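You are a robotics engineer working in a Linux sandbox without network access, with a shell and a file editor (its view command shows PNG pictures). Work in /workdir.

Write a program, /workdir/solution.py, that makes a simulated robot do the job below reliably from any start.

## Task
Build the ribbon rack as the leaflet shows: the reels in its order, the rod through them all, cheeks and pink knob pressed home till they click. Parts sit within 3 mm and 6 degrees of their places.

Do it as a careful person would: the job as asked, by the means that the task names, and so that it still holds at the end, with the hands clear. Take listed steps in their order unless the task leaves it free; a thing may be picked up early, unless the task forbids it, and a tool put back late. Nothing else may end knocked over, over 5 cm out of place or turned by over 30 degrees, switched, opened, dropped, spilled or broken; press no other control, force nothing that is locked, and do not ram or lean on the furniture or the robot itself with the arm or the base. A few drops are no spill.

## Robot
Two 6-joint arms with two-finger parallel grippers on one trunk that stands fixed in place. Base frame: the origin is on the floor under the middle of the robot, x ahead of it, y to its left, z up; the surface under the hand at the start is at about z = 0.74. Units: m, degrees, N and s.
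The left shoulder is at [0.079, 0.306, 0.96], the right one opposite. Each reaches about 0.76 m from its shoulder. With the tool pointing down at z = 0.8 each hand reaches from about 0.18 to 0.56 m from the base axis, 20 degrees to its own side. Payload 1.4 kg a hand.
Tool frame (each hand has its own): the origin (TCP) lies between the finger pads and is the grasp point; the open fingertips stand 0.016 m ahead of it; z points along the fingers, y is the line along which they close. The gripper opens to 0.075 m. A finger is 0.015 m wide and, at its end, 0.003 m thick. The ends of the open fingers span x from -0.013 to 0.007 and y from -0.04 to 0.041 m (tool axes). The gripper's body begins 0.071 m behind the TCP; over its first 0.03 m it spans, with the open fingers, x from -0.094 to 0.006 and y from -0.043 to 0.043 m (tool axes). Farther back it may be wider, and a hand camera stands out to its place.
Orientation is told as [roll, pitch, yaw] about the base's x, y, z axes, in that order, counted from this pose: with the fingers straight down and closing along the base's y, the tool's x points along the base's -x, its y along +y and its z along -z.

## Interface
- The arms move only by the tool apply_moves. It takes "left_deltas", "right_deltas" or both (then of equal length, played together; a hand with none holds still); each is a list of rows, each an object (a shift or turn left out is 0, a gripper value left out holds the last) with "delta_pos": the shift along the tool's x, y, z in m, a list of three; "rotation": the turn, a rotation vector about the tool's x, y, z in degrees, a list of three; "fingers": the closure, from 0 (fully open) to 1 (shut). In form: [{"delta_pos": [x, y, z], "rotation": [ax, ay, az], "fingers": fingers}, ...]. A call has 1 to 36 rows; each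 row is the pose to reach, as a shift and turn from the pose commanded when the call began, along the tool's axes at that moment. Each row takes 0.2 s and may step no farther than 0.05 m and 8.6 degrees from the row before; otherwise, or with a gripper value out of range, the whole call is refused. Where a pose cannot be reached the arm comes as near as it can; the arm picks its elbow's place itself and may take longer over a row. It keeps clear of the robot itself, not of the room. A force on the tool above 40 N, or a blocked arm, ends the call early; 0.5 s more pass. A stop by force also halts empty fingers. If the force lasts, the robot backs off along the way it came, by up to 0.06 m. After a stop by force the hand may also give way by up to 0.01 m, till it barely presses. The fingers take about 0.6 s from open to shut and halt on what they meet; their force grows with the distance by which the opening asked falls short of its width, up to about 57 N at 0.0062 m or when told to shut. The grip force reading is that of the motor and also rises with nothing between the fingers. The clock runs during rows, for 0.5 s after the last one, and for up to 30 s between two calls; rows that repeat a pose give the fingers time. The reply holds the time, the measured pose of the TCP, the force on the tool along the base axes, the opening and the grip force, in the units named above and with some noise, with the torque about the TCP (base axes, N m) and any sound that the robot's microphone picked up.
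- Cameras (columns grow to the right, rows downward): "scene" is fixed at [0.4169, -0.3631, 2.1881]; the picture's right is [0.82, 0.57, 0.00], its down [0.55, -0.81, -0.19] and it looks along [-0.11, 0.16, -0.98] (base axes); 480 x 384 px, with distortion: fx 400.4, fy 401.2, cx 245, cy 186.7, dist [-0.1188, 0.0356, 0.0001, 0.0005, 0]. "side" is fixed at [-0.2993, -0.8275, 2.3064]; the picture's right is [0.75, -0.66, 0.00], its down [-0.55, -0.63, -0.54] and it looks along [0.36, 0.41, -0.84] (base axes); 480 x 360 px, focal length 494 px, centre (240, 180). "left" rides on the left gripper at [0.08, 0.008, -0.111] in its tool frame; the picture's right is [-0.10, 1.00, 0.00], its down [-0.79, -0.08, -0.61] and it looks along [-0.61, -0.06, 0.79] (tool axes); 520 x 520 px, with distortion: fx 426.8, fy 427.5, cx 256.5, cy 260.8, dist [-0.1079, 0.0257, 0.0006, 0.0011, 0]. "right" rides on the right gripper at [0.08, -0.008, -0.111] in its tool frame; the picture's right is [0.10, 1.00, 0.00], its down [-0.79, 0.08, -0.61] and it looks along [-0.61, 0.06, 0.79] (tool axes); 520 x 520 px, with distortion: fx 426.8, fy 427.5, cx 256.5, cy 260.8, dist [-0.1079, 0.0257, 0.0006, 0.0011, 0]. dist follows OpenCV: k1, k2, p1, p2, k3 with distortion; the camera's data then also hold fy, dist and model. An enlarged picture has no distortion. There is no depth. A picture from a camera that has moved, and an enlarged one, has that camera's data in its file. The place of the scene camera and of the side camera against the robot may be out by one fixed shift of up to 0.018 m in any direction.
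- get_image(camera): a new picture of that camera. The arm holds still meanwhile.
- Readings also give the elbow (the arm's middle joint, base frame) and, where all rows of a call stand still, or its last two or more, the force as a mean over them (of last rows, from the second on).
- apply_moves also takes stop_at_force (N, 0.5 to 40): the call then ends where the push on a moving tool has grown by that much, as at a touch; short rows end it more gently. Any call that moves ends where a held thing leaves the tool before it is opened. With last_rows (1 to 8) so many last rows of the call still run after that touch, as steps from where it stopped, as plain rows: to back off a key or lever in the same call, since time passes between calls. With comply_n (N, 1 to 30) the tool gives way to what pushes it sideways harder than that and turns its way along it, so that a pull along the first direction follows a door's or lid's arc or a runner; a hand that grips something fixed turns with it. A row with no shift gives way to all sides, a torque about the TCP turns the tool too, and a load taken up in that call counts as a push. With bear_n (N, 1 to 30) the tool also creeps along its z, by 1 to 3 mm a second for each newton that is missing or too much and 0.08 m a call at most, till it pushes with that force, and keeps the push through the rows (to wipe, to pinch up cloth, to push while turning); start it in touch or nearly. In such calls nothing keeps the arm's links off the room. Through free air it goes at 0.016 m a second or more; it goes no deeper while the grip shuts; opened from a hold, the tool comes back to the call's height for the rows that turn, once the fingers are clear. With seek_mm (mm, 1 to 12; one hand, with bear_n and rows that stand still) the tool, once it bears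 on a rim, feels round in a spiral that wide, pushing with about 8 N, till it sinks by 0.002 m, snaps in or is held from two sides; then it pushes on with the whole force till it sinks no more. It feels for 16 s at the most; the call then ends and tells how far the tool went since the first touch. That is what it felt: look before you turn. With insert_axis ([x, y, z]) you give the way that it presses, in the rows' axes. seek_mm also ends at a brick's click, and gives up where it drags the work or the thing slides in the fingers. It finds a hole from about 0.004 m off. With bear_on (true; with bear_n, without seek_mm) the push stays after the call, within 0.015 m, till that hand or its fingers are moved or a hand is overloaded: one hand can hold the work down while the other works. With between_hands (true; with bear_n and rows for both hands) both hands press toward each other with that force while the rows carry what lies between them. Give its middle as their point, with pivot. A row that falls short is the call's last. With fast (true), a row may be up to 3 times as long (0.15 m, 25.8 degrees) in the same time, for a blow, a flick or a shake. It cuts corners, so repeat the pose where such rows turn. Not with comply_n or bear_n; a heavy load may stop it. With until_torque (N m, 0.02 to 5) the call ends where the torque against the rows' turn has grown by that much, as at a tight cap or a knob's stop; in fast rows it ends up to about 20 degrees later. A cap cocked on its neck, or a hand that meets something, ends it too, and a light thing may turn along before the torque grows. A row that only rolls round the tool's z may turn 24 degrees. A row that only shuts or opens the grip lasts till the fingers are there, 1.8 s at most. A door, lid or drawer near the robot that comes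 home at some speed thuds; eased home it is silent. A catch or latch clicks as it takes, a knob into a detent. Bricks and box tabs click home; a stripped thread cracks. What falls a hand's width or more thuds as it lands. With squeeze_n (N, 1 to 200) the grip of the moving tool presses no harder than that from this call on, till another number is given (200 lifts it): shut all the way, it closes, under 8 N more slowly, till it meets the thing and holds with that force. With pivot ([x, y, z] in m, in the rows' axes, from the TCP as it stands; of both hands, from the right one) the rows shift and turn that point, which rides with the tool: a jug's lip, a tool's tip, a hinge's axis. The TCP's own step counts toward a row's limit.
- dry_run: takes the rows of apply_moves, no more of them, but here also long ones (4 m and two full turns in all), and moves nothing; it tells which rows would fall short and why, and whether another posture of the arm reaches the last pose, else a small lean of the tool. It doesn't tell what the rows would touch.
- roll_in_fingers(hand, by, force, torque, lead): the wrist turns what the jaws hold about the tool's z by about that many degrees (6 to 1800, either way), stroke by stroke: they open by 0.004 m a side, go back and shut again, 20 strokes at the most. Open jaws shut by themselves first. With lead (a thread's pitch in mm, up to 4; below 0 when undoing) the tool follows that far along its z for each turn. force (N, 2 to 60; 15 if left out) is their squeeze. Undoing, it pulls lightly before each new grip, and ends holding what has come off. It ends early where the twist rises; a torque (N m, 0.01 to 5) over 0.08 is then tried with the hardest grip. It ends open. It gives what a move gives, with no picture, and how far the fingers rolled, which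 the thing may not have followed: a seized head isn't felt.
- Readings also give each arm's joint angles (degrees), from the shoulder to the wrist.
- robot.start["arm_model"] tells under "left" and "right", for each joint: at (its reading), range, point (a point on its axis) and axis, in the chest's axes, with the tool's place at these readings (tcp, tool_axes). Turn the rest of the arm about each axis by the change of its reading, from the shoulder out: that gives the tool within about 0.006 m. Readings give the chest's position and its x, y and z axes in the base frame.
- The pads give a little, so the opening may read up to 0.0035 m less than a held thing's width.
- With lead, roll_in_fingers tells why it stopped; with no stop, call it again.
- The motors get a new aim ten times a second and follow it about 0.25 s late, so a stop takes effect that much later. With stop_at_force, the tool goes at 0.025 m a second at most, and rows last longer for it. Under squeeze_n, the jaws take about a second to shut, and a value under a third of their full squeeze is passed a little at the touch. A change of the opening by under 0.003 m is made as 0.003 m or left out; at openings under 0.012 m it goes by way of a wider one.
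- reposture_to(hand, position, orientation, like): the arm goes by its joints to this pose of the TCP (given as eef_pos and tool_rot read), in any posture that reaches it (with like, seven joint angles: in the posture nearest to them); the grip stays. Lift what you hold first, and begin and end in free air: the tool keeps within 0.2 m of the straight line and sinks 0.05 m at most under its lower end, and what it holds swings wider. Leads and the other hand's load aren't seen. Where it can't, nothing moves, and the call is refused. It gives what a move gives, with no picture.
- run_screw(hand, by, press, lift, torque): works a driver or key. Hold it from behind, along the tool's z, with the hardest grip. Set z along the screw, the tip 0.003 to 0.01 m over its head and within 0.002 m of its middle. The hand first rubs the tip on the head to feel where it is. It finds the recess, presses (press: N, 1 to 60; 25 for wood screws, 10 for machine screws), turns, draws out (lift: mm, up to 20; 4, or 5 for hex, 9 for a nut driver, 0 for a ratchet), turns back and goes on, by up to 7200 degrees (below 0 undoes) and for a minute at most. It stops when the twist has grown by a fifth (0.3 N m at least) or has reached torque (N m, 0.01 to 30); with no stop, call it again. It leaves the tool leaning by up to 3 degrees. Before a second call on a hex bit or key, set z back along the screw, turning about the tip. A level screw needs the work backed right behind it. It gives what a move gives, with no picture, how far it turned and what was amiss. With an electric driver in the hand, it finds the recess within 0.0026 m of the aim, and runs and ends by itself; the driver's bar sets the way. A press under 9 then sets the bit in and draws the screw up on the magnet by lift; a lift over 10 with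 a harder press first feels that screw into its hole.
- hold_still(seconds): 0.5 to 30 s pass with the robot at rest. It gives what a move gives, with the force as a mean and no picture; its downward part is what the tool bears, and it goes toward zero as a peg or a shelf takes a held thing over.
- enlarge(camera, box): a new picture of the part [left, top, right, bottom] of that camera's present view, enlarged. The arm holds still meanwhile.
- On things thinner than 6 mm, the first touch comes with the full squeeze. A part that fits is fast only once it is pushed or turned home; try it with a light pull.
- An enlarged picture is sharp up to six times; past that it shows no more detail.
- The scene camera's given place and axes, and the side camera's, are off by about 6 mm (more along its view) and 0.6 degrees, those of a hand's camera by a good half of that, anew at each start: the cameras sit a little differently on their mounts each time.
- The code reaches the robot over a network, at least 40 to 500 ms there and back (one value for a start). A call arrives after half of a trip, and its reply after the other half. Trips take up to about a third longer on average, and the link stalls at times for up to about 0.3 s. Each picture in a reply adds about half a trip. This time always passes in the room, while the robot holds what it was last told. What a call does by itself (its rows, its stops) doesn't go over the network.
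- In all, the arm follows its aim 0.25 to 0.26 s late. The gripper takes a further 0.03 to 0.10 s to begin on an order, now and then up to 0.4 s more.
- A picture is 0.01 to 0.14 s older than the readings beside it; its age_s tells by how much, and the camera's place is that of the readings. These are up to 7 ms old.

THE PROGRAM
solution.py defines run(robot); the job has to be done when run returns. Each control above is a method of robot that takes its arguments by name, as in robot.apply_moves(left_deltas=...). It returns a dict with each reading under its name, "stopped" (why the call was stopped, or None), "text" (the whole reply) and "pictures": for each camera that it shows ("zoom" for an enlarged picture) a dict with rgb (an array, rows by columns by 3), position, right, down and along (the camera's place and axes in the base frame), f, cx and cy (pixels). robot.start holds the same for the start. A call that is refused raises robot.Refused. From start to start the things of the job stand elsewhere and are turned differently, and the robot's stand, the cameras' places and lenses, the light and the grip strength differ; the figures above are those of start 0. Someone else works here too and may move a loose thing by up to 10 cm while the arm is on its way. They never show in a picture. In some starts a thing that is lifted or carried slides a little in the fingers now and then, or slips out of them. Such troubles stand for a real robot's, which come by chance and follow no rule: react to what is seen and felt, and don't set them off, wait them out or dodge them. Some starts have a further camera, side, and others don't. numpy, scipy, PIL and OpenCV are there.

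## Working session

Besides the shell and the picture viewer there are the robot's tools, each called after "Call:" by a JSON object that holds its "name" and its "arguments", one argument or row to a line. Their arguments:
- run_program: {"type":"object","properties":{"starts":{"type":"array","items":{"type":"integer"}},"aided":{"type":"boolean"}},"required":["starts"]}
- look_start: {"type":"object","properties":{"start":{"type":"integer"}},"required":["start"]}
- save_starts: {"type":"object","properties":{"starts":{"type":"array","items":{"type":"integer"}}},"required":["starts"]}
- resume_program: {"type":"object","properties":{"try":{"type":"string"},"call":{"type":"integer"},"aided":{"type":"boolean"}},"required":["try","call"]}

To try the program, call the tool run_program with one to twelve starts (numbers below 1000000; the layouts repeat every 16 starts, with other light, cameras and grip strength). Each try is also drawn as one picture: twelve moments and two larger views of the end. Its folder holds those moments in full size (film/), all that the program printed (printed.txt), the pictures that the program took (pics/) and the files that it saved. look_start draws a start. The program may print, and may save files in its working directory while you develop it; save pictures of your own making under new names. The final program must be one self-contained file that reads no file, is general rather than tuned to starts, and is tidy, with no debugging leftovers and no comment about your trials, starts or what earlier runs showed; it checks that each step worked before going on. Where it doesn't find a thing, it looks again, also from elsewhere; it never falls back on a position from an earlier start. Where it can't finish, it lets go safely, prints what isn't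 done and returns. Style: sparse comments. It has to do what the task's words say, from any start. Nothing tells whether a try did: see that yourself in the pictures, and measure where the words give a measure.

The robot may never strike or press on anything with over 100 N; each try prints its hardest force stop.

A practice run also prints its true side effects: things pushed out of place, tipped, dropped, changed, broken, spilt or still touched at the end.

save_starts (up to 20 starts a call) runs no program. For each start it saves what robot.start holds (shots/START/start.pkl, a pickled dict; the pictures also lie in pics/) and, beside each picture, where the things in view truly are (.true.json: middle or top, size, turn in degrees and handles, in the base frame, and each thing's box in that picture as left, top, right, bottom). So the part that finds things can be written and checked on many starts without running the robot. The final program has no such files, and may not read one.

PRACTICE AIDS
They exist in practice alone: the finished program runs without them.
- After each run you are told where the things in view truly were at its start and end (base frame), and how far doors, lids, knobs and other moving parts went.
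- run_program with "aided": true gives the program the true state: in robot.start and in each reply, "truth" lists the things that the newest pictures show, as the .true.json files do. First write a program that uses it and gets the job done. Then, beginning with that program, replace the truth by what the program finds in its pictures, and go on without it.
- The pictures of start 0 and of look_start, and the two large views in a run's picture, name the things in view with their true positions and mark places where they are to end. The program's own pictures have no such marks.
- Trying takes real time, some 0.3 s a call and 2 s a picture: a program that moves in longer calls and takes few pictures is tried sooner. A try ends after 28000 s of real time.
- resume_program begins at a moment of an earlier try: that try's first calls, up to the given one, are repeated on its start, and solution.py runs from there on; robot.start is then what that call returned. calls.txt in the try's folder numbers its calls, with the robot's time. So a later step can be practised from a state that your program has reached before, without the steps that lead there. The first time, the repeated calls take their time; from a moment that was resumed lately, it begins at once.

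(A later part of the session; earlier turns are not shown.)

```bash
cd /workdir/dev && cat kin.py world.py find.py room.py
```

```text
# ---------------------------------------------------------------- the arm's geometry

JOINTS = [0, 1, 3, 4, 5, 6]
DOWNWARD = np.diag([-1.0, 1.0, -1.0])


class Chain:
    def __init__(self, model, chest):
        self.rest = np.radians(model['at'])[JOINTS]
        self.limits = np.radians(model['range'])[JOINTS]
        self.points = apply(chest, np.array(model['point'])[JOINTS])
        self.axes = np.array([chest[:3, :3] @ unit(model['axis'][j]) for j in JOINTS])
        self.tool = chest @ pose(model['tcp'], square_up(np.array(model['tool_axes']).T))
        tool, axes, points = self.frames(np.radians([0, 0, 0, 0, 90, 0]))
        wrist = np.r_[points[5, :2], points[4, 2]]
        self.wrist = apply(inv(tool), wrist)
        self.senses = np.sign([axes[0, 2], axes[4, 0], axes[5, 2]])
        self.pillar = points[0]
        self.links = np.diff(np.vstack([points[:4], wrist]), axis=0) @ (Z + 1j * X)

    def frames(self, q):
        R, t, axes, points = np.eye(3), np.zeros(3), np.empty((6, 3)), np.empty((6, 3))
        for j in range(6):
            axes[j], points[j] = R @ self.axes[j], R @ self.points[j] + t
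            R = R @ turn(self.axes[j] * (q[j] - self.rest[j]))
            t = points[j] - R @ self.points[j]
        return pose(t, R) @ self.tool, axes, points

    def forward(self, q):
        return self.frames(q)[0]

    def reach(self, q):
        return (self.links @ np.exp(1j * np.cumsum(np.r_[0, q[1:4]]))).imag

    def jacobian(self, q):
        T, axes, points = self.frames(q)
        return np.cross(axes, T[:3, 3] - points).T

    def solve(self, goal):
        q = self.postures(goal)
        return 2 * q - self.postures(self.forward(q))

    def postures(self, goals):
        """Joint angles for many poses at once, elbow up. Out of reach, the arm is nearly stretched and falls short."""
        wrist = goals[..., :3, :3] @ self.wrist + goals[..., :3, 3] - self.pillar
        heading = np.arctan2(wrist[..., 1], wrist[..., 0])
        c, s = np.cos(heading)[..., None], np.sin(heading)[..., None]
        ahead, aside = c * goals[..., 0, :3] + s * goals[..., 1, :3], c * goals[..., 1, :3] - s * goals[..., 0, :3]
        pitch = np.arctan2(ahead[..., 2], goals[..., 2, 2]) % (2 * np.pi)
        shoulder, upper, fore, last = self.links
        span = wrist[..., 2] + 1j * np.hypot(wrist[..., 0], wrist[..., 1]) - shoulder - last * np.exp(1j * pitch)
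        bend = np.arccos(np.clip((abs(span) ** 2 - abs(upper) ** 2 - abs(fore) ** 2) / abs(2 * upper * fore), -1, 1))
        elbow = np.maximum(bend - np.angle(fore / upper), 24 * DEG)
        lift = np.angle(span / (upper + fore * np.exp(1j * elbow)))
        return np.stack([self.senses[0] * heading, lift, elbow, pitch - lift - elbow,
                         np.pi / 2 - self.senses[1] * np.arcsin(np.clip(aside[..., 2], -1, 1)),
                         self.senses[2] * np.arctan2(aside[..., 0], aside[..., 1])], -1)
# ---------------------------------------------------------------- what is where

FOUND = 0.45


def doubt(mm, degrees):
    return np.r_[np.broadcast_to(mm, 3) * MM, np.broadcast_to(degrees, 3) * DEG]


def upright(mm, degrees):
    return doubt((mm, mm, 0), (0, 0, degrees))


def round_part(mm, degrees):
    return doubt(mm, (degrees, 0, degrees))


class Thing:
    """A pose on a parent. Its six errors are part of the world's one Kalman filter."""

    def __init__(self, world, name, solids=(), parent=None, local=None, errors=np.zeros(6)):
        self.world, self.name, self.solids, self.parent = world, name, solids, parent
        self.local = pose() if local is None else local
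        self.slot = slice(6 * len(world.things), 6 * len(world.things) + 6)
        self.support, self.slack = None, errors
        world.things.append(self)
        world.P = np.pad(world.P, (0, 6))
        self.loosen(errors)

    @property
    def T(self):
        return self.parent.T @ self.local if self.parent else self.local

    def on(self, other):
        return inv(other.T) @ self.T

    def children(self):
        return [t for t in self.world.things if t.parent is self and t.solids]

    def motion(self):
        M = self.parent.motion() if self.parent else np.zeros((6, len(self.world.P)))
        M[:, self.slot] += adjoint(self.T)
        return M

    def motion_on(self, other):
        return adjoint(inv(self.T)) @ (self.motion() - other.motion())

    def shift(self, step):
        self.local = self.local @ nudge(step)

    def pivot(self):
        """The frame on the parent in which errors are told."""
        return self.local

    def loosen(self, errors):
        root = adjoint(inv(self.local) @ self.pivot()) * errors
        self.world.P[self.slot, self.slot] += root @ root.T

    def put(self, parent, local, errors):
        self.parent, self.local, self.slack = parent, local, errors
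        self.world.P[self.slot], self.world.P[:, self.slot] = 0, 0
        self.loosen(errors)


class World:
    def __init__(self):
        self.things, self.P = [], np.zeros((0, 0))
        self.random = np.random.default_rng(0)
        self.table = Thing(self, 'table', [Solid(box(both(1500), both(1500), (-30, 0)), 'table', tracked=False)],
                           local=pose(Z * TABLE_Z), errors=doubt((0, 0, 4), 0))

    def shift(self, step):
        for thing in self.things:
            thing.shift(step[thing.slot])

    def state(self):
        return self.P.copy(), [dict(vars(thing)) for thing in self.things]

    def restore(self, state):
        self.P = state[0].copy()
        for thing, values in zip(self.things, state[1]):
            vars(thing).update(values)

    def bodies(self, camera, without):
        return [(t.solids, t.on(camera)) for t in self.things if t is not without and t.solids]

    def update(self, H, g):
        damp = np.linalg.inv(np.eye(len(H)) + self.P @ H)
        self.shift(damp @ self.P @ g)
        self.P = damp @ self.P
        self.P = (self.P + self.P.T) / 2

    def edges(self, view, thing, spacing=5):
        return Edges(view, thing.solids, thing.on(view.camera), self.bodies(view.camera, thing), view.camera.T[2, :3], spacing)

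    def search(self, view, edges):
        """Tries many states that the filter still allows and returns the step to the one that fits best."""
        values, vectors = np.linalg.eigh(self.P)
        root = vectors * np.sqrt(np.maximum(values, 0))
        points, normals, moves, marks = [], [], [], []
        for thing, e in edges.items():
            T = thing.on(view.camera)
            G = adjoint(T) @ thing.motion_on(view.camera) @ root
            points.append(apply(T, e.points))
            normals.append(e.place(T)[1])
            moves.append(G[:3] + np.cross(G[3:].T, points[-1][:, None]).transpose(0, 2, 1))
            marks.append(np.c_[e.change, e.vague, e.weight, e.share])
        some = self.random.permutation(sum(map(len, points)))[:260]
        points, normals, moves, marks = (np.concatenate(a)[some] for a in (points, normals, moves, marks))
        across = np.einsum('ni,nik->nk', offset_slopes(view, points, normals), moves)
        _, spread, ways = np.linalg.svd(across / np.sqrt(len(points)), full_matrices=False)
        count = min(8, (spread > 0.8).sum())
        if spread[0] < 1.5:
            return np.zeros(len(root))
        spread, ways = spread[:count], ways[:count]
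        moves = (moves @ ways.T).astype(np.float32)
        best, width = np.zeros((1, count)), 1.5 * spread[0]
        while width > 1:
            scatter = np.minimum(1.5, width / spread)
            tries = self.random.normal(size=(int(np.clip(400 * np.sqrt(width), 500, 2500)), count)) * scatter
            tries = np.vstack([best, tries + best[self.random.integers(len(best), size=len(tries))]])
            pixels = view.project(points[:, None].astype(np.float32) + (moves @ tries.T.astype(np.float32)).transpose(0, 2, 1))
            side = np.clip(width / 3, 1.5, 7) * normals[:, None]
            score = likeness(view.colours(pixels - side), view.colours(pixels + side), marks[:, :3], marks[:, 3] > 0, marks[:, 5])
            score = np.where(view.inside(pixels), score, 0.2)
            score = np.average(score, 0, marks[:, 4] * (1 - 0.6 * marks[:, 3])) - 0.002 * (tries ** 2).sum(1)
            best, width = tries[np.argsort(-score)[:12]], width / 2.5
        return root @ ways.T @ best[0]

    def measure(self, view, edges, reach):
        H, g = np.zeros_like(self.P), np.zeros(len(self.P))
        floor = np.diag(doubt(0.12, 0.1) ** 2)
        for thing, e in edges.items():
            T = thing.on(view.camera)
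            _, normal, offset, worth = e.match(T, reach)
            J = e.slopes(T, normal)
            w = worth * e.weight / (1 + (offset / (0.3 * reach)) ** 2) / (0.4 * reach) ** 2
            A = J.T @ (J * w[:, None])
            soft, G = np.linalg.inv(np.eye(6) + A @ floor), thing.motion_on(view.camera)
            H += G.T @ soft @ A @ G
            g += G.T @ soft @ J.T @ (w * offset)
        return H, g

    def track(self, view, group):
        """Fits a group of things to a picture. Each gets the share of its edges found, or None if it is out of view."""
        def visible(spacing):
            found = {t: self.edges(view, t, spacing) for t in group}
            return {t: e for t, e in found.items() if len(e.points) * spacing > 30}

        for thing in group:
            thing.support = None
        edges = visible(7)
        if not edges:
            return
        total = self.search(view, edges)
        self.shift(total)
        for reaches in ((7, 5, 4), (3, 2, 2)):
            edges = visible(4)
            for reach in reaches:
                H, g = self.measure(view, edges, reach)
                step = np.linalg.solve(np.eye(len(H)) + self.P @ H, self.P @ (g + H @ total)) - total
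                self.shift(step)
                total = total + step
        for thing, e in edges.items():
            _, _, offset, worth = e.match(thing.on(view.camera), 2)
            clear = e.weight * np.where(e.vague, 0.1, 1) * view.inside(e.place(thing.on(view.camera))[0], 4)
            if clear.sum() > 8:
                thing.support = np.average((np.abs(offset) < 1.5) & (worth > 0.25), weights=clear)
        H, g = self.measure(view, {t: e for t, e in edges.items() if (t.support or 0) > FOUND}, 2)
        self.shift(-total)
        self.update(H, g + H @ total)


# ---------------------------------------------------------------- finding things anywhere on the table

CELL = 3 * MM
AREA = np.array([[0.05, 0.95], [-0.85, 0.85]])


def hues(tones):
    return np.ascontiguousarray(dimmed(tones, 0.6), np.float32)


def ground(height):
    x, y = np.meshgrid(np.arange(*AREA[0], CELL), np.arange(*AREA[1], CELL), indexing='ij')
    return np.stack([x, y, np.full_like(x, height)], -1)


def plan_view(view, height):
    """The picture as seen from straight above, rows along x and columns along y."""
    seen = apply(inv(view.camera.T), ground(height))
    pixels = view.project(seen)
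    return np.log(view.colours(pixels) + 8), view.inside(pixels) & (seen[..., 2] > 0.03)


def portrait(things, half):
    """The first of some things and the rest on it, drawn from above on the table."""
    steps = np.arange(-half, half + 1) * CELL
    x, y = np.meshgrid(steps, steps, indexing='ij')
    rays = np.stack([x.ravel(), y.ravel(), np.full(x.size, -5.0)], -1)
    bodies = [(t.solids, pose(-5 * Z) @ t.on(things[0])) for t in things]
    depth, _, material = cast(bodies, rays / np.linalg.norm(rays, axis=1, keepdims=True))
    material[np.isinf(depth)] = MATERIALS.index('table')
    return TONES[material].reshape(x.shape + (3,)).astype(np.float32), np.isfinite(depth).reshape(x.shape)


def likely_place(view, thing, yaws):
    """The place where a thing that lies flat on the table fits a picture best, and how well. Near its last place is likelier."""
    top, known = plan_view(view, thing.world.table.T[2, 3] + 0.018)
    half = int(max(np.linalg.norm(s.points[:, :2], axis=1).max() for s in thing.solids) / CELL) + 5
    drawn, mask = portrait([thing] + thing.children(), half)
    drawn, mask = cv2.GaussianBlur(drawn, (0, 0), 1.2), cv2.dilate(mask.astype(np.uint8), np.ones((11, 11), np.uint8))
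    top = cv2.copyMakeBorder(np.where(known[..., None], top, np.median(top[known], 0)), *[half] * 4, cv2.BORDER_REPLICATE)
    top, drawn, scores = hues(top), hues(drawn), []
    for yaw in yaws:
        M = cv2.getRotationMatrix2D((half, half), yaw, 1)
        turned, inside = (cv2.warpAffine(a, M, mask.shape) for a in (drawn, mask))
        inside = inside.astype(np.float32)
        turned = (turned - turned[inside > 0].mean(0)) * inside[..., None]
        sums = cv2.filter2D(np.dstack([top, (top ** 2).sum(2)]), -1, inside)[half:-half, half:-half]
        energy = sums[..., 3] - (sums[..., :3] ** 2).sum(2) / inside.sum()
        own = (turned ** 2).sum()
        scores.append(cv2.matchTemplate(top, turned, cv2.TM_CCORR) / np.sqrt(own * np.maximum(energy, 0.3 * own)))
    far = np.minimum(np.linalg.norm(ground(0) - thing.T[:3, 3] * [1, 1, 0], axis=-1), 0.6)
    k, i, j = np.unravel_index(np.argmax(scores - 0.5 * far), np.shape(scores))
    return flat(AREA[0, 0] + i * CELL, AREA[1, 0] + j * CELL, yaws[k] * DEG), scores[k][i, j]


def skin(solids, random):
    """Points spread over the outside of a body, with their normals and materials."""
    corners = np.concatenate([solid.points for solid in solids])
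    found = []
    for eye in Rotation.random(60, random_state=random).apply(X):
        rays = random.uniform(corners.min(0), corners.max(0), (12, 3)) - eye
        rays /= np.linalg.norm(rays, axis=1, keepdims=True)
        depth, normals, material = cast([(solids, pose(-eye))], rays)
        hit = np.isfinite(depth)
        found.append((eye + rays[hit] * depth[hit, None], normals[hit], material[hit]))
    return [np.concatenate(column)[:: max(1, sum(len(f[0]) for f in found) // 250)] for column in zip(*found)]


def carried(poses, points):
    """Points taken along by each of many poses."""
    poses = poses.astype(np.float32)
    return points.astype(np.float32) @ poses[:, :3, :3].transpose(0, 2, 1) + poses[:, None, :3, 3]


class Clues:
    """For each pixel and material: how much more it looks like that than like what is known to be there."""

    def __init__(self, view, part, relief):
        self.view, self.part, self.T = view, part, view.camera.T
        pixels = np.stack(np.meshgrid(np.arange(0, view.width, 2), np.arange(0, view.height, 2)), -1)
        rays = view.rays(pixels)
        depth, _, material = cast(part.world.bodies(view.camera, part), rays.reshape(-1, 3))
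        self.depth, material = np.minimum(depth, 5).reshape(rays.shape[:2]), material.reshape(rays.shape[:2])
        self.ground = apply(self.T, rays * self.depth[..., None])
        seen, palette = hues(np.log(view.smooth[::2, ::2] + 8)), hues(TONES)
        within = relief.within[relief.index(self.ground)]
        palette += np.median((seen - palette[material])[within], 0) if within.any() else 0
        present = (material[..., None] == np.arange(len(palette))).astype(np.uint8)
        for k in np.flatnonzero(present[within].sum(0) > 300):
            palette[k] = np.median(seen[within & (material == k)], 0)
        apart = np.linalg.norm(seen[:, :, None] - palette, axis=-1)
        usual = np.where(cv2.dilate(present, np.ones((3, 3), np.uint8)), apart, 0.4).min(-1)
        if not view.camera.parent:
            first = view.camera.overview
            change = seen - hues(np.log(first.colours(first.project(rays)) + 8))
            change = cv2.erode(np.linalg.norm(change - np.median(change, (0, 1)), axis=-1), np.ones((3, 3), np.uint8))
            usual = np.where(within, usual, np.minimum(usual, change))
        self.worth = np.tanh((usual[..., None] - apart) / 0.12)

    def spots(self, count):
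        """Places on the known surfaces, the more of them where the picture looks like the part."""
        odds = cv2.GaussianBlur(self.worth[..., MATERIALS.index(self.part.solids[0].material)], (0, 0), 1.5).ravel()
        odds = np.maximum(odds, 0).astype(float) ** 3 + 1e-9
        return self.ground.reshape(-1, 3)[self.part.world.random.choice(len(odds), count, p=odds / odds.sum())]

    def score(self, poses):
        points, normals, materials = self.part.skin
        poses = inv(self.T) @ poses
        seen = carried(poses, points)
        reach, pixels = np.linalg.norm(seen, axis=-1), self.view.project(seen)
        facing = np.maximum(-((normals @ poses[:, :3, :3].transpose(0, 2, 1)) * seen).sum(-1) / reach, 0)
        inside = self.view.inside(pixels, 1)
        u, v = np.moveaxis(np.rint(pixels * inside[..., None] / 2).astype(int), -1, 0)
        return 4 * np.mean(facing * inside * (reach < self.depth[v, u] + 5 * MM) * self.worth[v, u, materials], 1)


def resting_pose(part, clues, relief, spots):
    """The pose near some spots in which a part, lying on what is there, best explains the clues; and how well."""
    random, middle = part.world.random, part.middle
    outside, size = np.vstack([part.skin[0], part.points[::3]]), np.linalg.norm(part.skin[0] - middle, axis=1).max()

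    def stirred(poses, turns, shifts):
        poses[:, :3, :3] = Rotation.from_rotvec(turns).as_matrix() @ poses[:, :3, :3]
        poses[:, :3, 3] += shifts
        return poses

    poses = np.array(part.kind.rests + [pose()])[random.integers(len(part.kind.rests) + 1, size=len(spots))]
    turns = random.uniform(-np.pi, np.pi, (len(spots), 1)) * Z + random.normal(size=spots.shape) * (random.random((len(spots), 1)) < 0.3)
    poses = stirred(poses, turns, spots - poses[:, :3, 3])
    for width in (9, 6, 4, 3, 2, 1.5, 1, 0):
        points = carried(poses, outside - middle)
        poses[:, 2, 3] += (relief.top[relief.index(points)] - points[..., 2]).max(1)
        scores = np.mean([clue.score(poses @ pose(-middle)) for clue in clues], 0)
        order = np.argsort(3 * poses[:, 2, 3] - scores)[:int(12 * width) + 1]
        if not width:
            return poses[order[0]] @ pose(-middle), scores[order[0]]
        turns, shifts = random.normal(size=(2, 1200, 3)) * width * MM
        turns[::2, :2] = 0
        poses = np.concatenate([poses[order], stirred(poses[random.choice(order, 1200)], turns / size, shifts)])


# ---------------------------------------------------------------- room for the hands

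GRID = 1.5 * MM


def cells(points):
    return np.rint((points[..., :2] - AREA[:, 0]) / GRID).astype(np.int32)


def wire(solids, spacing):
    """Points along the edges of solids."""
    return np.concatenate([np.linspace(a, b, int(np.linalg.norm(b - a) / (spacing * MM)) + 2)
                           for solid in solids for a, b in solid.ends])


@lru_cache(maxsize=None)
def hand_points(gap):
    fingers = hand_solids(gap, 1)[:6]
    body = [Solid(box((-100, 12), both(max(54, gap / 2 + 31)), (-95, -58)), 'hand'),
            Solid(box((0, 112), both(28), (-148, -100)), 'hand'), Solid(box((-90, 2), both(46), (-215, -95)), 'hand')]
    points = np.vstack([wire(fingers[::3], 3), wire(fingers, 9), wire(body, 14)])
    return np.unique(points.round(4), axis=0).astype(np.float32)


class Relief:
    """The height of all that stands on the table. Beyond the work place it rises, for the leaflet."""

    def __init__(self, table, things, outline):
        x, y = np.meshgrid(*(np.arange(*span, GRID) for span in AREA), indexing='ij')
        walls = ConvexHull(outline).equations
        outside = [a * x + b * y + c for a, b, c in walls]
        self.within = np.max(outside, 0) < 0.005
        beyond = np.max([out for out, wall in zip(outside, walls) if wall[0] > 0.7], 0)
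        self.top = (table + 1.4 * np.maximum(beyond - 0.03, 0)).astype(np.float32)
        for thing in things:
            for solid in thing.solids:
                corners = np.maximum(cells(apply(thing.T, solid.points)), 0)
                part = tuple(slice(low, high + 1) for low, high in zip(corners.min(0), corners.max(0)))
                a, b, c, d = (solid.planes @ inv(thing.T)).T[..., None, None]
                z = -(a * x[part] + b * y[part] + d) / np.where(np.abs(c) < 1e-6, 1e-6, c)
                top, bottom = np.where(c > -1e-6, z, np.inf).min(0), np.where(c > -1e-6, -np.inf, z).max(0)
                self.top[part] = np.maximum(self.top[part], np.where(top > bottom, top, 0))
        self.widened = [self.widen(margin) + margin * MM for margin in (1.5, 3, 6)]

    def widen(self, mm, image=None):
        size = 2 * round(mm * MM / GRID) + 1
        return cv2.dilate(self.top if image is None else image, cv2.getStructuringElement(cv2.MORPH_ELLIPSE, (size, size)))

    def index(self, points):
        return tuple(np.moveaxis(np.clip(cells(points), 0, np.array(self.top.shape) - 1), -1, 0))

    def crowding(self, poses, points):
        """The cost of how near these points come to anything, for each pose."""
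        points = carried(poses, points)
        index = self.index(points)
        touched = [(points[..., 2] < heights[index]).any(1) for heights in self.widened]
        return np.select(touched, [np.inf, 4, 1], 0)


# ---------------------------------------------------------------- ways to hold a part

def grip(yaw=0, lean=0):
    """Fingers down, turned by yaw and leant away from the camera."""
    return spin(Z, yaw) @ spin(Y, -lean) @ pose(rotation=DOWNWARD)


def fan(middle, yaws, width, depths, leans=range(-180, 180, 5)):
    """Grips round one closing axis as (pose, width, cost); depths tell what holding further back costs."""
    return [(at(*middle) @ grip(yaw, lean) @ at(z=-depth), width, cost)
            for yaw in yaws for lean in leans for depth, cost in depths.items()]


class Kind:
    """How a part can be held, which turns leave it as it is, and how it lies on a flat top."""

    def __init__(self, grips, spins=(0,), flips=False, rests=()):
        self.grips, self.widths, self.costs = (np.array(column) for column in zip(*grips))
        self.spins = np.array([spin(Y, angle) for angle in spins])
        self.holds = self.spins[:, None] @ self.grips
        self.flips = [(pose(), 0)] + [(spin(Z, 180), 2.5)] * flips
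        self.rests, self.seating = rests, 0


ROUND = range(0, 360, 10)
CHEEK = Kind(fan((0, 0, 6), (0, 180), 9.8, {0: 0, 6: 1}) + fan((0, 0, -9), (90, -90), 48, {0: 1.5, 6: 1.5, 13: 2.5, 17.5: 4}),
             flips=True, rests=[at(z=43)] + [rest for a in (90, -90) for rest in (at(z=4.9) @ spin(X, a), at(z=24) @ spin(Y, a))])
REEL = Kind(fan((0, 0, 0), (90,), 51, {6: 0}), ROUND, flips=True, rests=[at(z=26)] + [at(z=15.1) @ spin(X, a) for a in (90, -90)])
ROD = Kind(fan((0, 7, 0), (90,), 24, {5: 0, 8: 1, 10.5: 2}) + fan((0, -100, 0), (90,), 10, {5: 0, 12: 1}), ROUND,
           rests=[at(z=11.7) @ spin(X, 1.9)])
KNOB = Kind(fan((0, -2, 0), (90,), 24, {5: 0, 8: 0.5, 10.5: 1.5})
            + fan((0, 0, 0), (0, 180), 24, {6: 1, 13: 1.5}, range(-20, 50, 5)),
            ROUND, rests=[at(z=12)] + [at(z=12) @ spin(X, a) for a in (90, -90)])
CHEEK.seating = np.where(CHEEK.widths > 20, 12, 0)
# Rod and knob are set on with the fingers leaning toward the rack: the camera sees the way, and the wrist can push.
ROD.seating = np.where((ROD.grips[:, 1, 0] > 0) & (ROD.grips[:, 1, 2] < -0.4) & (ROD.widths > 20), 0, np.inf)
KNOB.seating = np.where((KNOB.grips[:, 1, 0] < 0) & (KNOB.grips[:, 1, 2] > 0.4), 0, np.inf)


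def rate(hand, tools, ways, relief=None, gaps=()):
    """The cost of each tool pose, from which the hand must be able to go the given ways, with its fingers at each of the gaps."""
    lean, slope = -np.arcsin(np.clip(tools[..., 2, 0], -1, 1)) / DEG, np.abs(tools[..., 2, 1])
    cost = np.where((tools[..., 2, 2] < -0.5) & (slope < 0.6), ((lean - 15) / 30) ** 2 + (slope / 0.25) ** 2, np.inf)
    able = np.isfinite(cost)
    cost[able] += np.max([hand.strain(pose(way) @ tools[able]) for way in [0 * Z] + ways], 0)
    for widths in gaps if relief else ():
        for gap in np.unique(widths):
            able = np.isfinite(cost) & (widths == gap)
            cost[able] += relief.crowding(tools[able], hand_points(float(gap)))
    return cost


def opened(width):
    return np.minimum(width + 20, OPENING)
```

```bash
cd /workdir/dev && cat dbg.py off.py res.py mk.sh o.sh all.sh e12.py e13.py; ls ../runs | tail -20
```

```text
import pickle, time, traceback
np.set_printoptions(precision=1,suppress=True,linewidth=200)
import os
_out=open(os.environ.get('OUT','out.txt'),'w')
def say(*a): print(f'[{len(TAP.log)-1}]',*[round(float(x),1) if isinstance(x,float) else x for x in a],file=_out,flush=True)
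class Tap:
    def __init__(s,robot): s.r=robot;s.start=robot.start;s.log=[('start',{},robot.start)];s.Refused=robot.Refused;globals()['TAP']=s
    def __getattr__(s,name):
        def f(**k):
            r=getattr(s.r,name)(**k);s.log.append((name,k,r))
            ex=[l for l in r['text'].split('\n') if not l.startswith(('left_','right_','chest','time_s','taken')) and 'allow' not in l and 'times' not in l]
            if ex: say('  !',ex)
            return r
        return f
    def save(s): pickle.dump(s.log,open('log.pkl','wb'));pickle.dump(STATES,open('states.pkl','wb'))
def mmdeg(d): return d*np.r_[[1000]*3,[1/DEG]*3]
def sig(a,b): G=a.motion_on(b);return mmdeg(np.sqrt(np.abs(np.diag(G@a.world.P@G.T))))
def _overlay(view,sets,s=1.5,gamma=0.7):
    im=cv2.resize((255*(view.rgb/255.)**gamma).astype(np.uint8),None,fx=s,fy=s,interpolation=cv2.INTER_CUBIC)
    for e,T in sets:
        if not len(e.points): continue
        px,n,off,w=e.match(T,2)
        for p,o,ww,vg in zip(px,off,w,e.vague):
            cv2.circle(im,tuple(int(v) for v in ((p+.5)*s-.5)*16),12,(0,255,0) if ww>.25 and abs(o)<1.5 else ((255,200,0) if vg else (255,0,0)),-1,cv2.LINE_AA,4)
    return im
STATES={}
KEEP=('local','offset','q','gap','aim','sag','way','fitted','mount','rubbing','lost','reading','slack','shut','well_held','clicked','presses')
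def snap(w): return dict(P=w.P.copy(),things=[dict({k:np.copy(getattr(t,k)) for k in KEEP if hasattr(t,k)},parent=w.things.index(t.parent) if t.parent else None,held=w.things.index(t.held) if getattr(t,'held',None) else None) for t in w.things])
def unsnap(w,s):
    w.P=s['P'].copy()
    for t,d in zip(w.things,s['things']):
        for k in KEEP:
            if k in d: setattr(t,k,d[k].copy() if d[k].ndim else d[k].item())
        t.parent=None if d['parent'] is None else w.things[d['parent']]
        if isinstance(t,Hand): t.held=None if d['held'] is None else w.things[d['held']];t.solids=hand_solids(round(t.gap*2)/2,t.sign)
_picture=Rig.picture
def _dpicture(self,camera,*a,**k):
    v=_picture(self,camera,*a,**k);STATES[len(TAP.log)-1]=dict(snap(self.world),camera=camera.name,outline=getattr(self,'outline',None));return v
Rig.picture=_dpicture
_track=World.track
def _dtrack(self,view,group,*a,**k):
    before=[t.on(view.camera) for t in group];t0=time.process_time()
    r=_track(self,view,group,*a,**k);n=len(TAP.log)-1
    say(f'      ~{view.camera.name}:',' '.join(f'{t.name}={t.support:.2f}' for t in group if t.support is not None),'moved',mmdeg(gap_of(before[0],group[0].on(view.camera))),f'{time.process_time()-t0:.1f}s')
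    view.sets=getattr(view,'sets',[])+[(self.edges(view,t),t.on(view.camera)) for t in group]
    if not os.environ.get('NOOV'): cv2.imwrite(f'ov_{n:03d}.jpg',_overlay(view,view.sets)[...,::-1])
    return r
World.track=_dtrack

def tool_words(T): return f'yaw {np.degrees(np.arctan2(-T[0,1],T[1,1])):.0f} lean {-np.degrees(np.arcsin(T[2,0])):.0f} slope {np.degrees(np.arcsin(T[2,1])):.0f}'
def TRIAL(): return False
_run=run
def run(robot):
    robot=Tap(robot)
    try: _run(robot)
    except Exception: say(traceback.format_exc(-4))
    finally: robot.save()
def show_clues(clues,place):
    if os.environ.get('NOOV'): return
    c=clues[-1];im=c.view.rgb.copy();w=cv2.resize(c.worth[...,MATERIALS.index(c.part.solids[0].material)],im.shape[1::-1])
    w=np.dstack([(127+127*w).astype(np.uint8)]*3)
    for p in c.view.project(apply(inv(c.T)@place,c.part.points)): 
        for i in (im,w): cv2.circle(i,(int(p[0]),int(p[1])),0,(255,0,255),-1)
    cv2.imwrite(f'clue_{len(TAP.log)-1:03d}.jpg',np.hstack([im,w])[...,::-1])
# offline planner check on the true layouts
import os,sys,pickle,json,time
os.environ['OUT']='/dev/null'
exec(open('/workdir/solution.py').read())
_out=sys.stdout
def layout(s):
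    t=json.load(open(f'/workdir/shots/{s}/pics/000_scene.true.json'))['things']+json.load(open(f'/workdir/shots/{s}/pics/000_side.true.json'))['things']
    T={x['name']:x for x in t}
    def F(n): return flat(*T[n]['centre'][:2],(T[n]['yaw']+90)*DEG)
    rod=T['rack rod'];fr=flat(*rod['centre'][:2],rod['yaw']*DEG)@pose((.091,-.0035,0))
    return F('ribbon rack base'),F('ribbon rack frame parts board') if 'ribbon rack frame parts board' in T else fr,F('ribbon rack reel parts board')
class Fake:
    Refused=Exception
    def __init__(s,n): s.start=pickle.load(open(f'/workdir/shots/{n}/start.pkl','rb'))
def make(s):
    j=Job(Tap(Fake(s)))
    for t,T in zip(j.stands,layout(s)):
        t.local=T;j.outline=np.vstack([j.outline,apply(t.T,t.solids[0].points)[:,:2]])
    return j
_logs={}
def state(run,n):
    """Job in its state at picture n of a run, and that picture."""
    if run not in _logs: _logs[run]=[pickle.load(open(f'/workdir/runs/{run}/{f}.pkl','rb')) for f in ('log','states')]
    L,S=_logs[run];f=Fake.__new__(Fake);f.start=L[0][2];j=Job(Tap(f));unsnap(j.world,S[n]);j.outline=S[n]['outline']
    cam=[t for t in j.world.things if t.name==S[n]['camera'] and not isinstance(t,Hand)][0]
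    return j,View(list(L[n][2]['pictures'].values())[0],cam)
def pictures(run): return sorted(pickle.load(open(f'/workdir/runs/{run}/states.pkl','rb')))
if __name__=='__main__':
  for s in map(int,sys.argv[1:]):
    j=make(s);print('== start',s,flush=True);t0=time.time()
    def draw(goal): j.base.local=inv(j.table.T)@goal
    j.draw_base=draw;j.place_base(j.cheeks,j.parts[2:]);t1=time.time()
    for p in j.parts:
        if p is j.reels[0]: j.place_base(j.parts[2:])
        try: hand,hold,w,direct=j.route(p)
        except Setback as e: print(e)
        p.parent,p.local,p.fitted=j.base,p.seat,True
    print(round(t1-t0,1),round(time.time()-t1,1),flush=True)
# mkres RUN N: writes /tmp/res_state.py with the start and the state at picture N
import sys,pickle,base64,zlib
run,n=sys.argv[1],int(sys.argv[2]);L=pickle.load(open(f'/workdir/runs/{run}/log.pkl','rb'));S=pickle.load(open(f'/workdir/runs/{run}/states.pkl','rb'))
open('/tmp/res_state.py','w').write(f'''
import base64,zlib
def resumed(robot):
    start,S=pickle.loads(zlib.decompress(base64.b64decode({base64.b64encode(zlib.compress(pickle.dumps((L[0][2],S[n]))))!r})))
    robot.start=start;robot.log[0]=('start',{{}},start);j=Job(robot);unsnap(j.world,S);j.outline=S['outline']
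    for t in j.stands: t.slack=upright(3,1)
    return j
''')
#!/bin/bash
# mk.sh [extra files]: debug build; mk.sh final: clean build
cd /workdir/dev; F="geo.py shapes.py see.py kin.py world.py find.py arm.py room.py cell.py job.py"
if [ "$1" = final ]; then cat $F | grep -v '#dbg$' > ../solution.py; else cat $F dbg.py "$@" > ../solution.py; fi
python3 -m py_compile ../solution.py
#!/bin/bash
# o.sh RUN [start]: short log
for d in /workdir/runs/$1_start${2:-*}; do echo "== $d"; grep -v -e '  ~' -e '  lag' -e candidate $d/out.txt | sed 's/ \+/ /g;s/\[ /[/g;s/-0\. /0. /g' | cut -c1-${W:-150}; done
#!/bin/bash
cd /workdir/dev; export OMP_NUM_THREADS=1
python3 off.py 0 1 2 3 4 5 6 7 > /tmp/o1.txt 2>&1 & python3 off.py 8 9 10 11 12 13 14 15 > /tmp/o2.txt 2>&1; wait
cat /tmp/o1.txt /tmp/o2.txt | sed 's/ \+/ /g;s/^\[0\] //' | grep -v -e reel -e 'left cheek'
def _run(robot):
    j=resumed(robot)
    for p in j.parts: p.slack=SEATED
    def measure():
        v=j.from_above(j.base.T[:3,3]+0.05*Z,300)
        for p in (j.rod,j.knob,*j.cheeks): p.loosen(round_part(1,1))
        j.track(v,j.base)
        for p in (j.knob,j.rod):
            z=j.zoom(v.camera,p.T[:3,3],45);j.track(z,j.base);cv2.imwrite(f'z_{len(TAP.log)-1}.jpg',z.rgb[...,::-1])
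        say('M',*[mmdeg(gap_of(p.seat,p.local))[:3] for p in (j.rod,j.knob,*j.cheeks)])
    measure()
    for k in range(2):
        j.regrip(j.knob);j.regrip(j.rod)
        pushes={j.left:-j.base.T[:3,1],j.right:j.base.T[:3,1]}
        j.relax(*j.hands)
        aims={h:h.aim for h in pushes}
        for force in (6,9,12,14,16,18,20,22)+(24,26)*k:
            try: j.play({h:np.linspace(h.aim,aims[h]+h.give(force*d),4)[1:] for h,d in pushes.items()},rest=2)
            except Setback as s: say('stop',s);break
            r=TAP.log[-1][2]
            say('  press',force,'lead',*[miss(h.chain.forward(h.aim),h.chain.forward(h.q)) for h in pushes],r['left_contact_force'],r['right_contact_force'],'rod',Load(j.base,j.left,pose()).error(),'knob',Load(j.base,j.right,pose()).error())
        j.relax(*j.hands);j.leave(j.left);j.leave(j.right);measure()
def _trial(self,load,watcher,variants):
    cheek,hand=load.part,load.hand;out = np.sign(cheek.seat[1, 3])
    rise = hand.rise() @ self.base.T[:3, :3]
    side, dip = -np.sign(rise[0]), max(0, -out * rise[1])
    say('rise',rise,side,dip)
    def corner(x, y, z, pitch=12, roll=6):
        return at(side * x, out * y, 12 + z) @ tilted((13 * side, out * 4.9, -43), -out * roll, side * pitch)
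    O=(0,0,0)
    for v in variants:
        y0=dict(A=5,B=5,C=5,D=3.5,E=3.5)[v]
        self.move(hand, load.tool(corner(-8, y0, 14)), 6)
        self.look(hand, self.base)
        h=load.error(corner(-8, y0, 14));b=self.base.T
        def lead(stages):
            self.lead(load,[(o,np.array(f)*[side,out,1]) for o,f in stages],1.5)
            c=apply(inv(cheek.seat)@cheek.on(self.base)@inv(load.turn),np.array([13*side,out*4.9,-43])*MM)/MM
            return (c-[13*side,out*4.9,-31])*[side,out,1]
        down=[(corner(-8, y0, 4), O), (corner(-8, y0, -2.5), O)]
        if v=='A': f1=lead(down+[(corner(-8, -3, -3.5-2.5*dip), (0, -2.5, 0))])
        if v=='C': f1=lead(down+[(corner(-8, -3, -2.5-2.5*dip), (0, -4.5, 0))])
        if v in 'BD': f1=lead(down+[(corner(-8,y0-1,-0.5),O),(corner(-8, -6, -0.5-dip), (0, -1, 0)),(corner(-8, -5, -3.5-dip), (0, -1, 0))])
        if v=='E': f1=lead([(corner(-8, y0, 5), O), (corner(-8, y0, 1), O),(corner(-8, -6, -dip), (0, -1, 0)),(corner(-8, -5, -3.5-dip), (0, -1, 0))])
        f2=lead([(corner(-5, 0, -6), (1, 0, -0.5)),(corner(2, 2, -8, 12, 4), (3.5, 0.7, -1))])
        f3=lead([(corner(1, 1, -9, 6, 2), (2, 0.5, -4)), (corner(0, 0, -12, 0, 0), (0, 0, -3.5))])
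        self.relax(hand)
        self.touched(hand)
        e=load.error()
        say('T',v,'IN ' if e[2]<7 else 'out',h[:3],f1,f2,f3,e[:3],'base',mmdeg(gap_of(b,self.base.T))[[0,1,5]])
        self.move(hand, raised(hand.T, 40 - load.error()[2]), 5, rest=0)
def _run(robot):
    j=resumed(robot);c=j.left.held
    _trial(j,Load(j.base,j.left,pose() if c.on(j.base)[0,0]>0 else spin(Z,180)),j.right,'BCDE'*4)
020_start11
021_start0
021_start1
021_start2
021_start3
022_start0
022_start1
022_start2
022_start5
023_start0
023_start1
023_start14
023_start5
024_start5
025_start0
025_start1
025_start4
025_start7
026_start7
027_start1
```

```bash
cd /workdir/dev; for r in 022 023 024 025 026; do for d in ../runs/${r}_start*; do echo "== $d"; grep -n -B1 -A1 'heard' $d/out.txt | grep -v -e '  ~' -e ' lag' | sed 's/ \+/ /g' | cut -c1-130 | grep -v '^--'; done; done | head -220
```

```text
== ../runs/022_start0
== ../runs/022_start1
== ../runs/022_start2
== ../runs/022_start5
== ../runs/023_start0
== ../runs/023_start1
== ../runs/023_start14
== ../runs/023_start5
== ../runs/024_start5
== ../runs/025_start0
62-[44] press 14 [-0.5 5.3 2.8 6.3 -2. 0.1]
63:[45] ! ['heard: snap']
64-[45] press 17 [-0.5 6.9 2.2 8.5 -2.3 0. ]
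99-[73] press 14 [ 0.3 4.6 2.5 3.2 0.2 -0.1]
100:[74] ! ['heard: snap']
101-[74] press 17 [ 0.1 6. 1.7 5.1 -0.1 -0. ]
111-[85] grasped base 9.6 [ 0.1 -0.6 -0.2 -0.2 -0.1 0. ]
112:[87] ! ['heard: pop']
113:[88] ! ['heard: snap']
393-[275] press 17 [ 3. -0.7 -3.4 -18. -7.7 -0. ] [ 5.5 -0.4 0.8 3. -17.4 0.5]
394:[276] ! ['heard: snap, pop']
395-[276] press 20 [ 2.9 -0.8 -3.4 -17.9 -7.7 0.2] [ 6.1 -0.6 0.8 3.5 -20.1 0.4]
396:[279] ! ['heard: snap']
== ../runs/025_start1
49-[33] press 14 [-0.4 4.1 2.3 1.6 0. -0.2]
50:[34] ! ['heard: snap']
51-[34] press 17 [-0.3 5.6 1.3 3.4 0.4 -0.1]
276-[193] press 14 [0.4 3.8 2.5 1.7 0.3 0. ]
277:[194] ! ['heard: snap']
278-[194] press 17 [ 0.3 5.1 1.7 3.7 -0.1 0. ]
590-[415] press 14 [ 2.6 -0.2 -3.9 -15.2 -8.8 0.8] [ 4.6 -1.7 -0.2 -1.9 -14.3 0.1]
591:[416] ! ['heard: snap']
592-[416] press 17 [ 2.6 -0.6 -4.2 -17.1 -10.2 0.6] [ 5.2 -1.4 -0.3 -2.5 -17. 0.4]
== ../runs/025_start4
55-[33] press 14 [-0.2 4.9 2.4 3.5 -2. 0.1]
56:[34] ! ['heard: snap']
57-[34] press 17 [-0.3 5.6 3.3 3.8 -2.3 0.1]
98-[63] press 14 [-0.1 3.7 2.3 0.3 -0.2 0.2]
99:[64] ! ['heard: snap']
100-[64] press 17 [-0.1 4.7 2.1 1.1 -0.1 0.1]
452-[300] press 14 [ 4.6 0.7 -2.4 -9.6 -14.1 1. ] [ 3.7 0.4 -2.4 -9.8 -11.2 0.5]
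453:[301] ! ['heard: snap, pop']
454-[301] press 17 [ 5.2 0.1 -1.8 -12. -16.7 0.8] [ 4.2 -0.1 -2.1 -12.2 -13.7 0.4]
455:[304] ! ['heard: snap']
== ../runs/025_start7
68-[39] press 14 [ 0.6 4. 3.1 10.2 0.1 -0. ]
69:[40] ! ['heard: snap']
70-[40] press 17 [ 0.4 4.7 2.9 13.3 -0.8 -0.1]
115-[68] press 11 [-0.5 3.9 2.6 4.5 -2.7 0. ]
116:[69] ! ['heard: snap']
117-[69] press 14 [-0.5 5. 3. 6.2 -3.3 0.1]
388-[250] press 11 [ 3.8 0.9 -2.8 -9.9 -7.5 0.6] [ 4.5 -1.9 0.8 -0. -12.1 0.7]
389:[251] ! ['heard: pop']
390-[251] press 14 [ 4.6 0.7 -3.2 -12.3 -9.5 0.6] [ 5.4 -1.8 0.8 0.1 -14.8 0.7]
391:[254] ! ['heard: snap']
== ../runs/026_start7
26-[23] press 18 lead 110.4 88.2 [-1.3, 15.2, -1.3] [-1.1, -14.8, -1.0] rod [-1.7 -4.4 1.8 -0.8 -0.3 -0.2] knob [-0.4 6.2 0.2 1.1 
27:[24] ! ['heard: snap', 'stops so far: 1', 'stopped in row 5 (left hand): the arm was blocked; the commanded pose is now the mea
28-[25] ! ['stops so far: 1']
```

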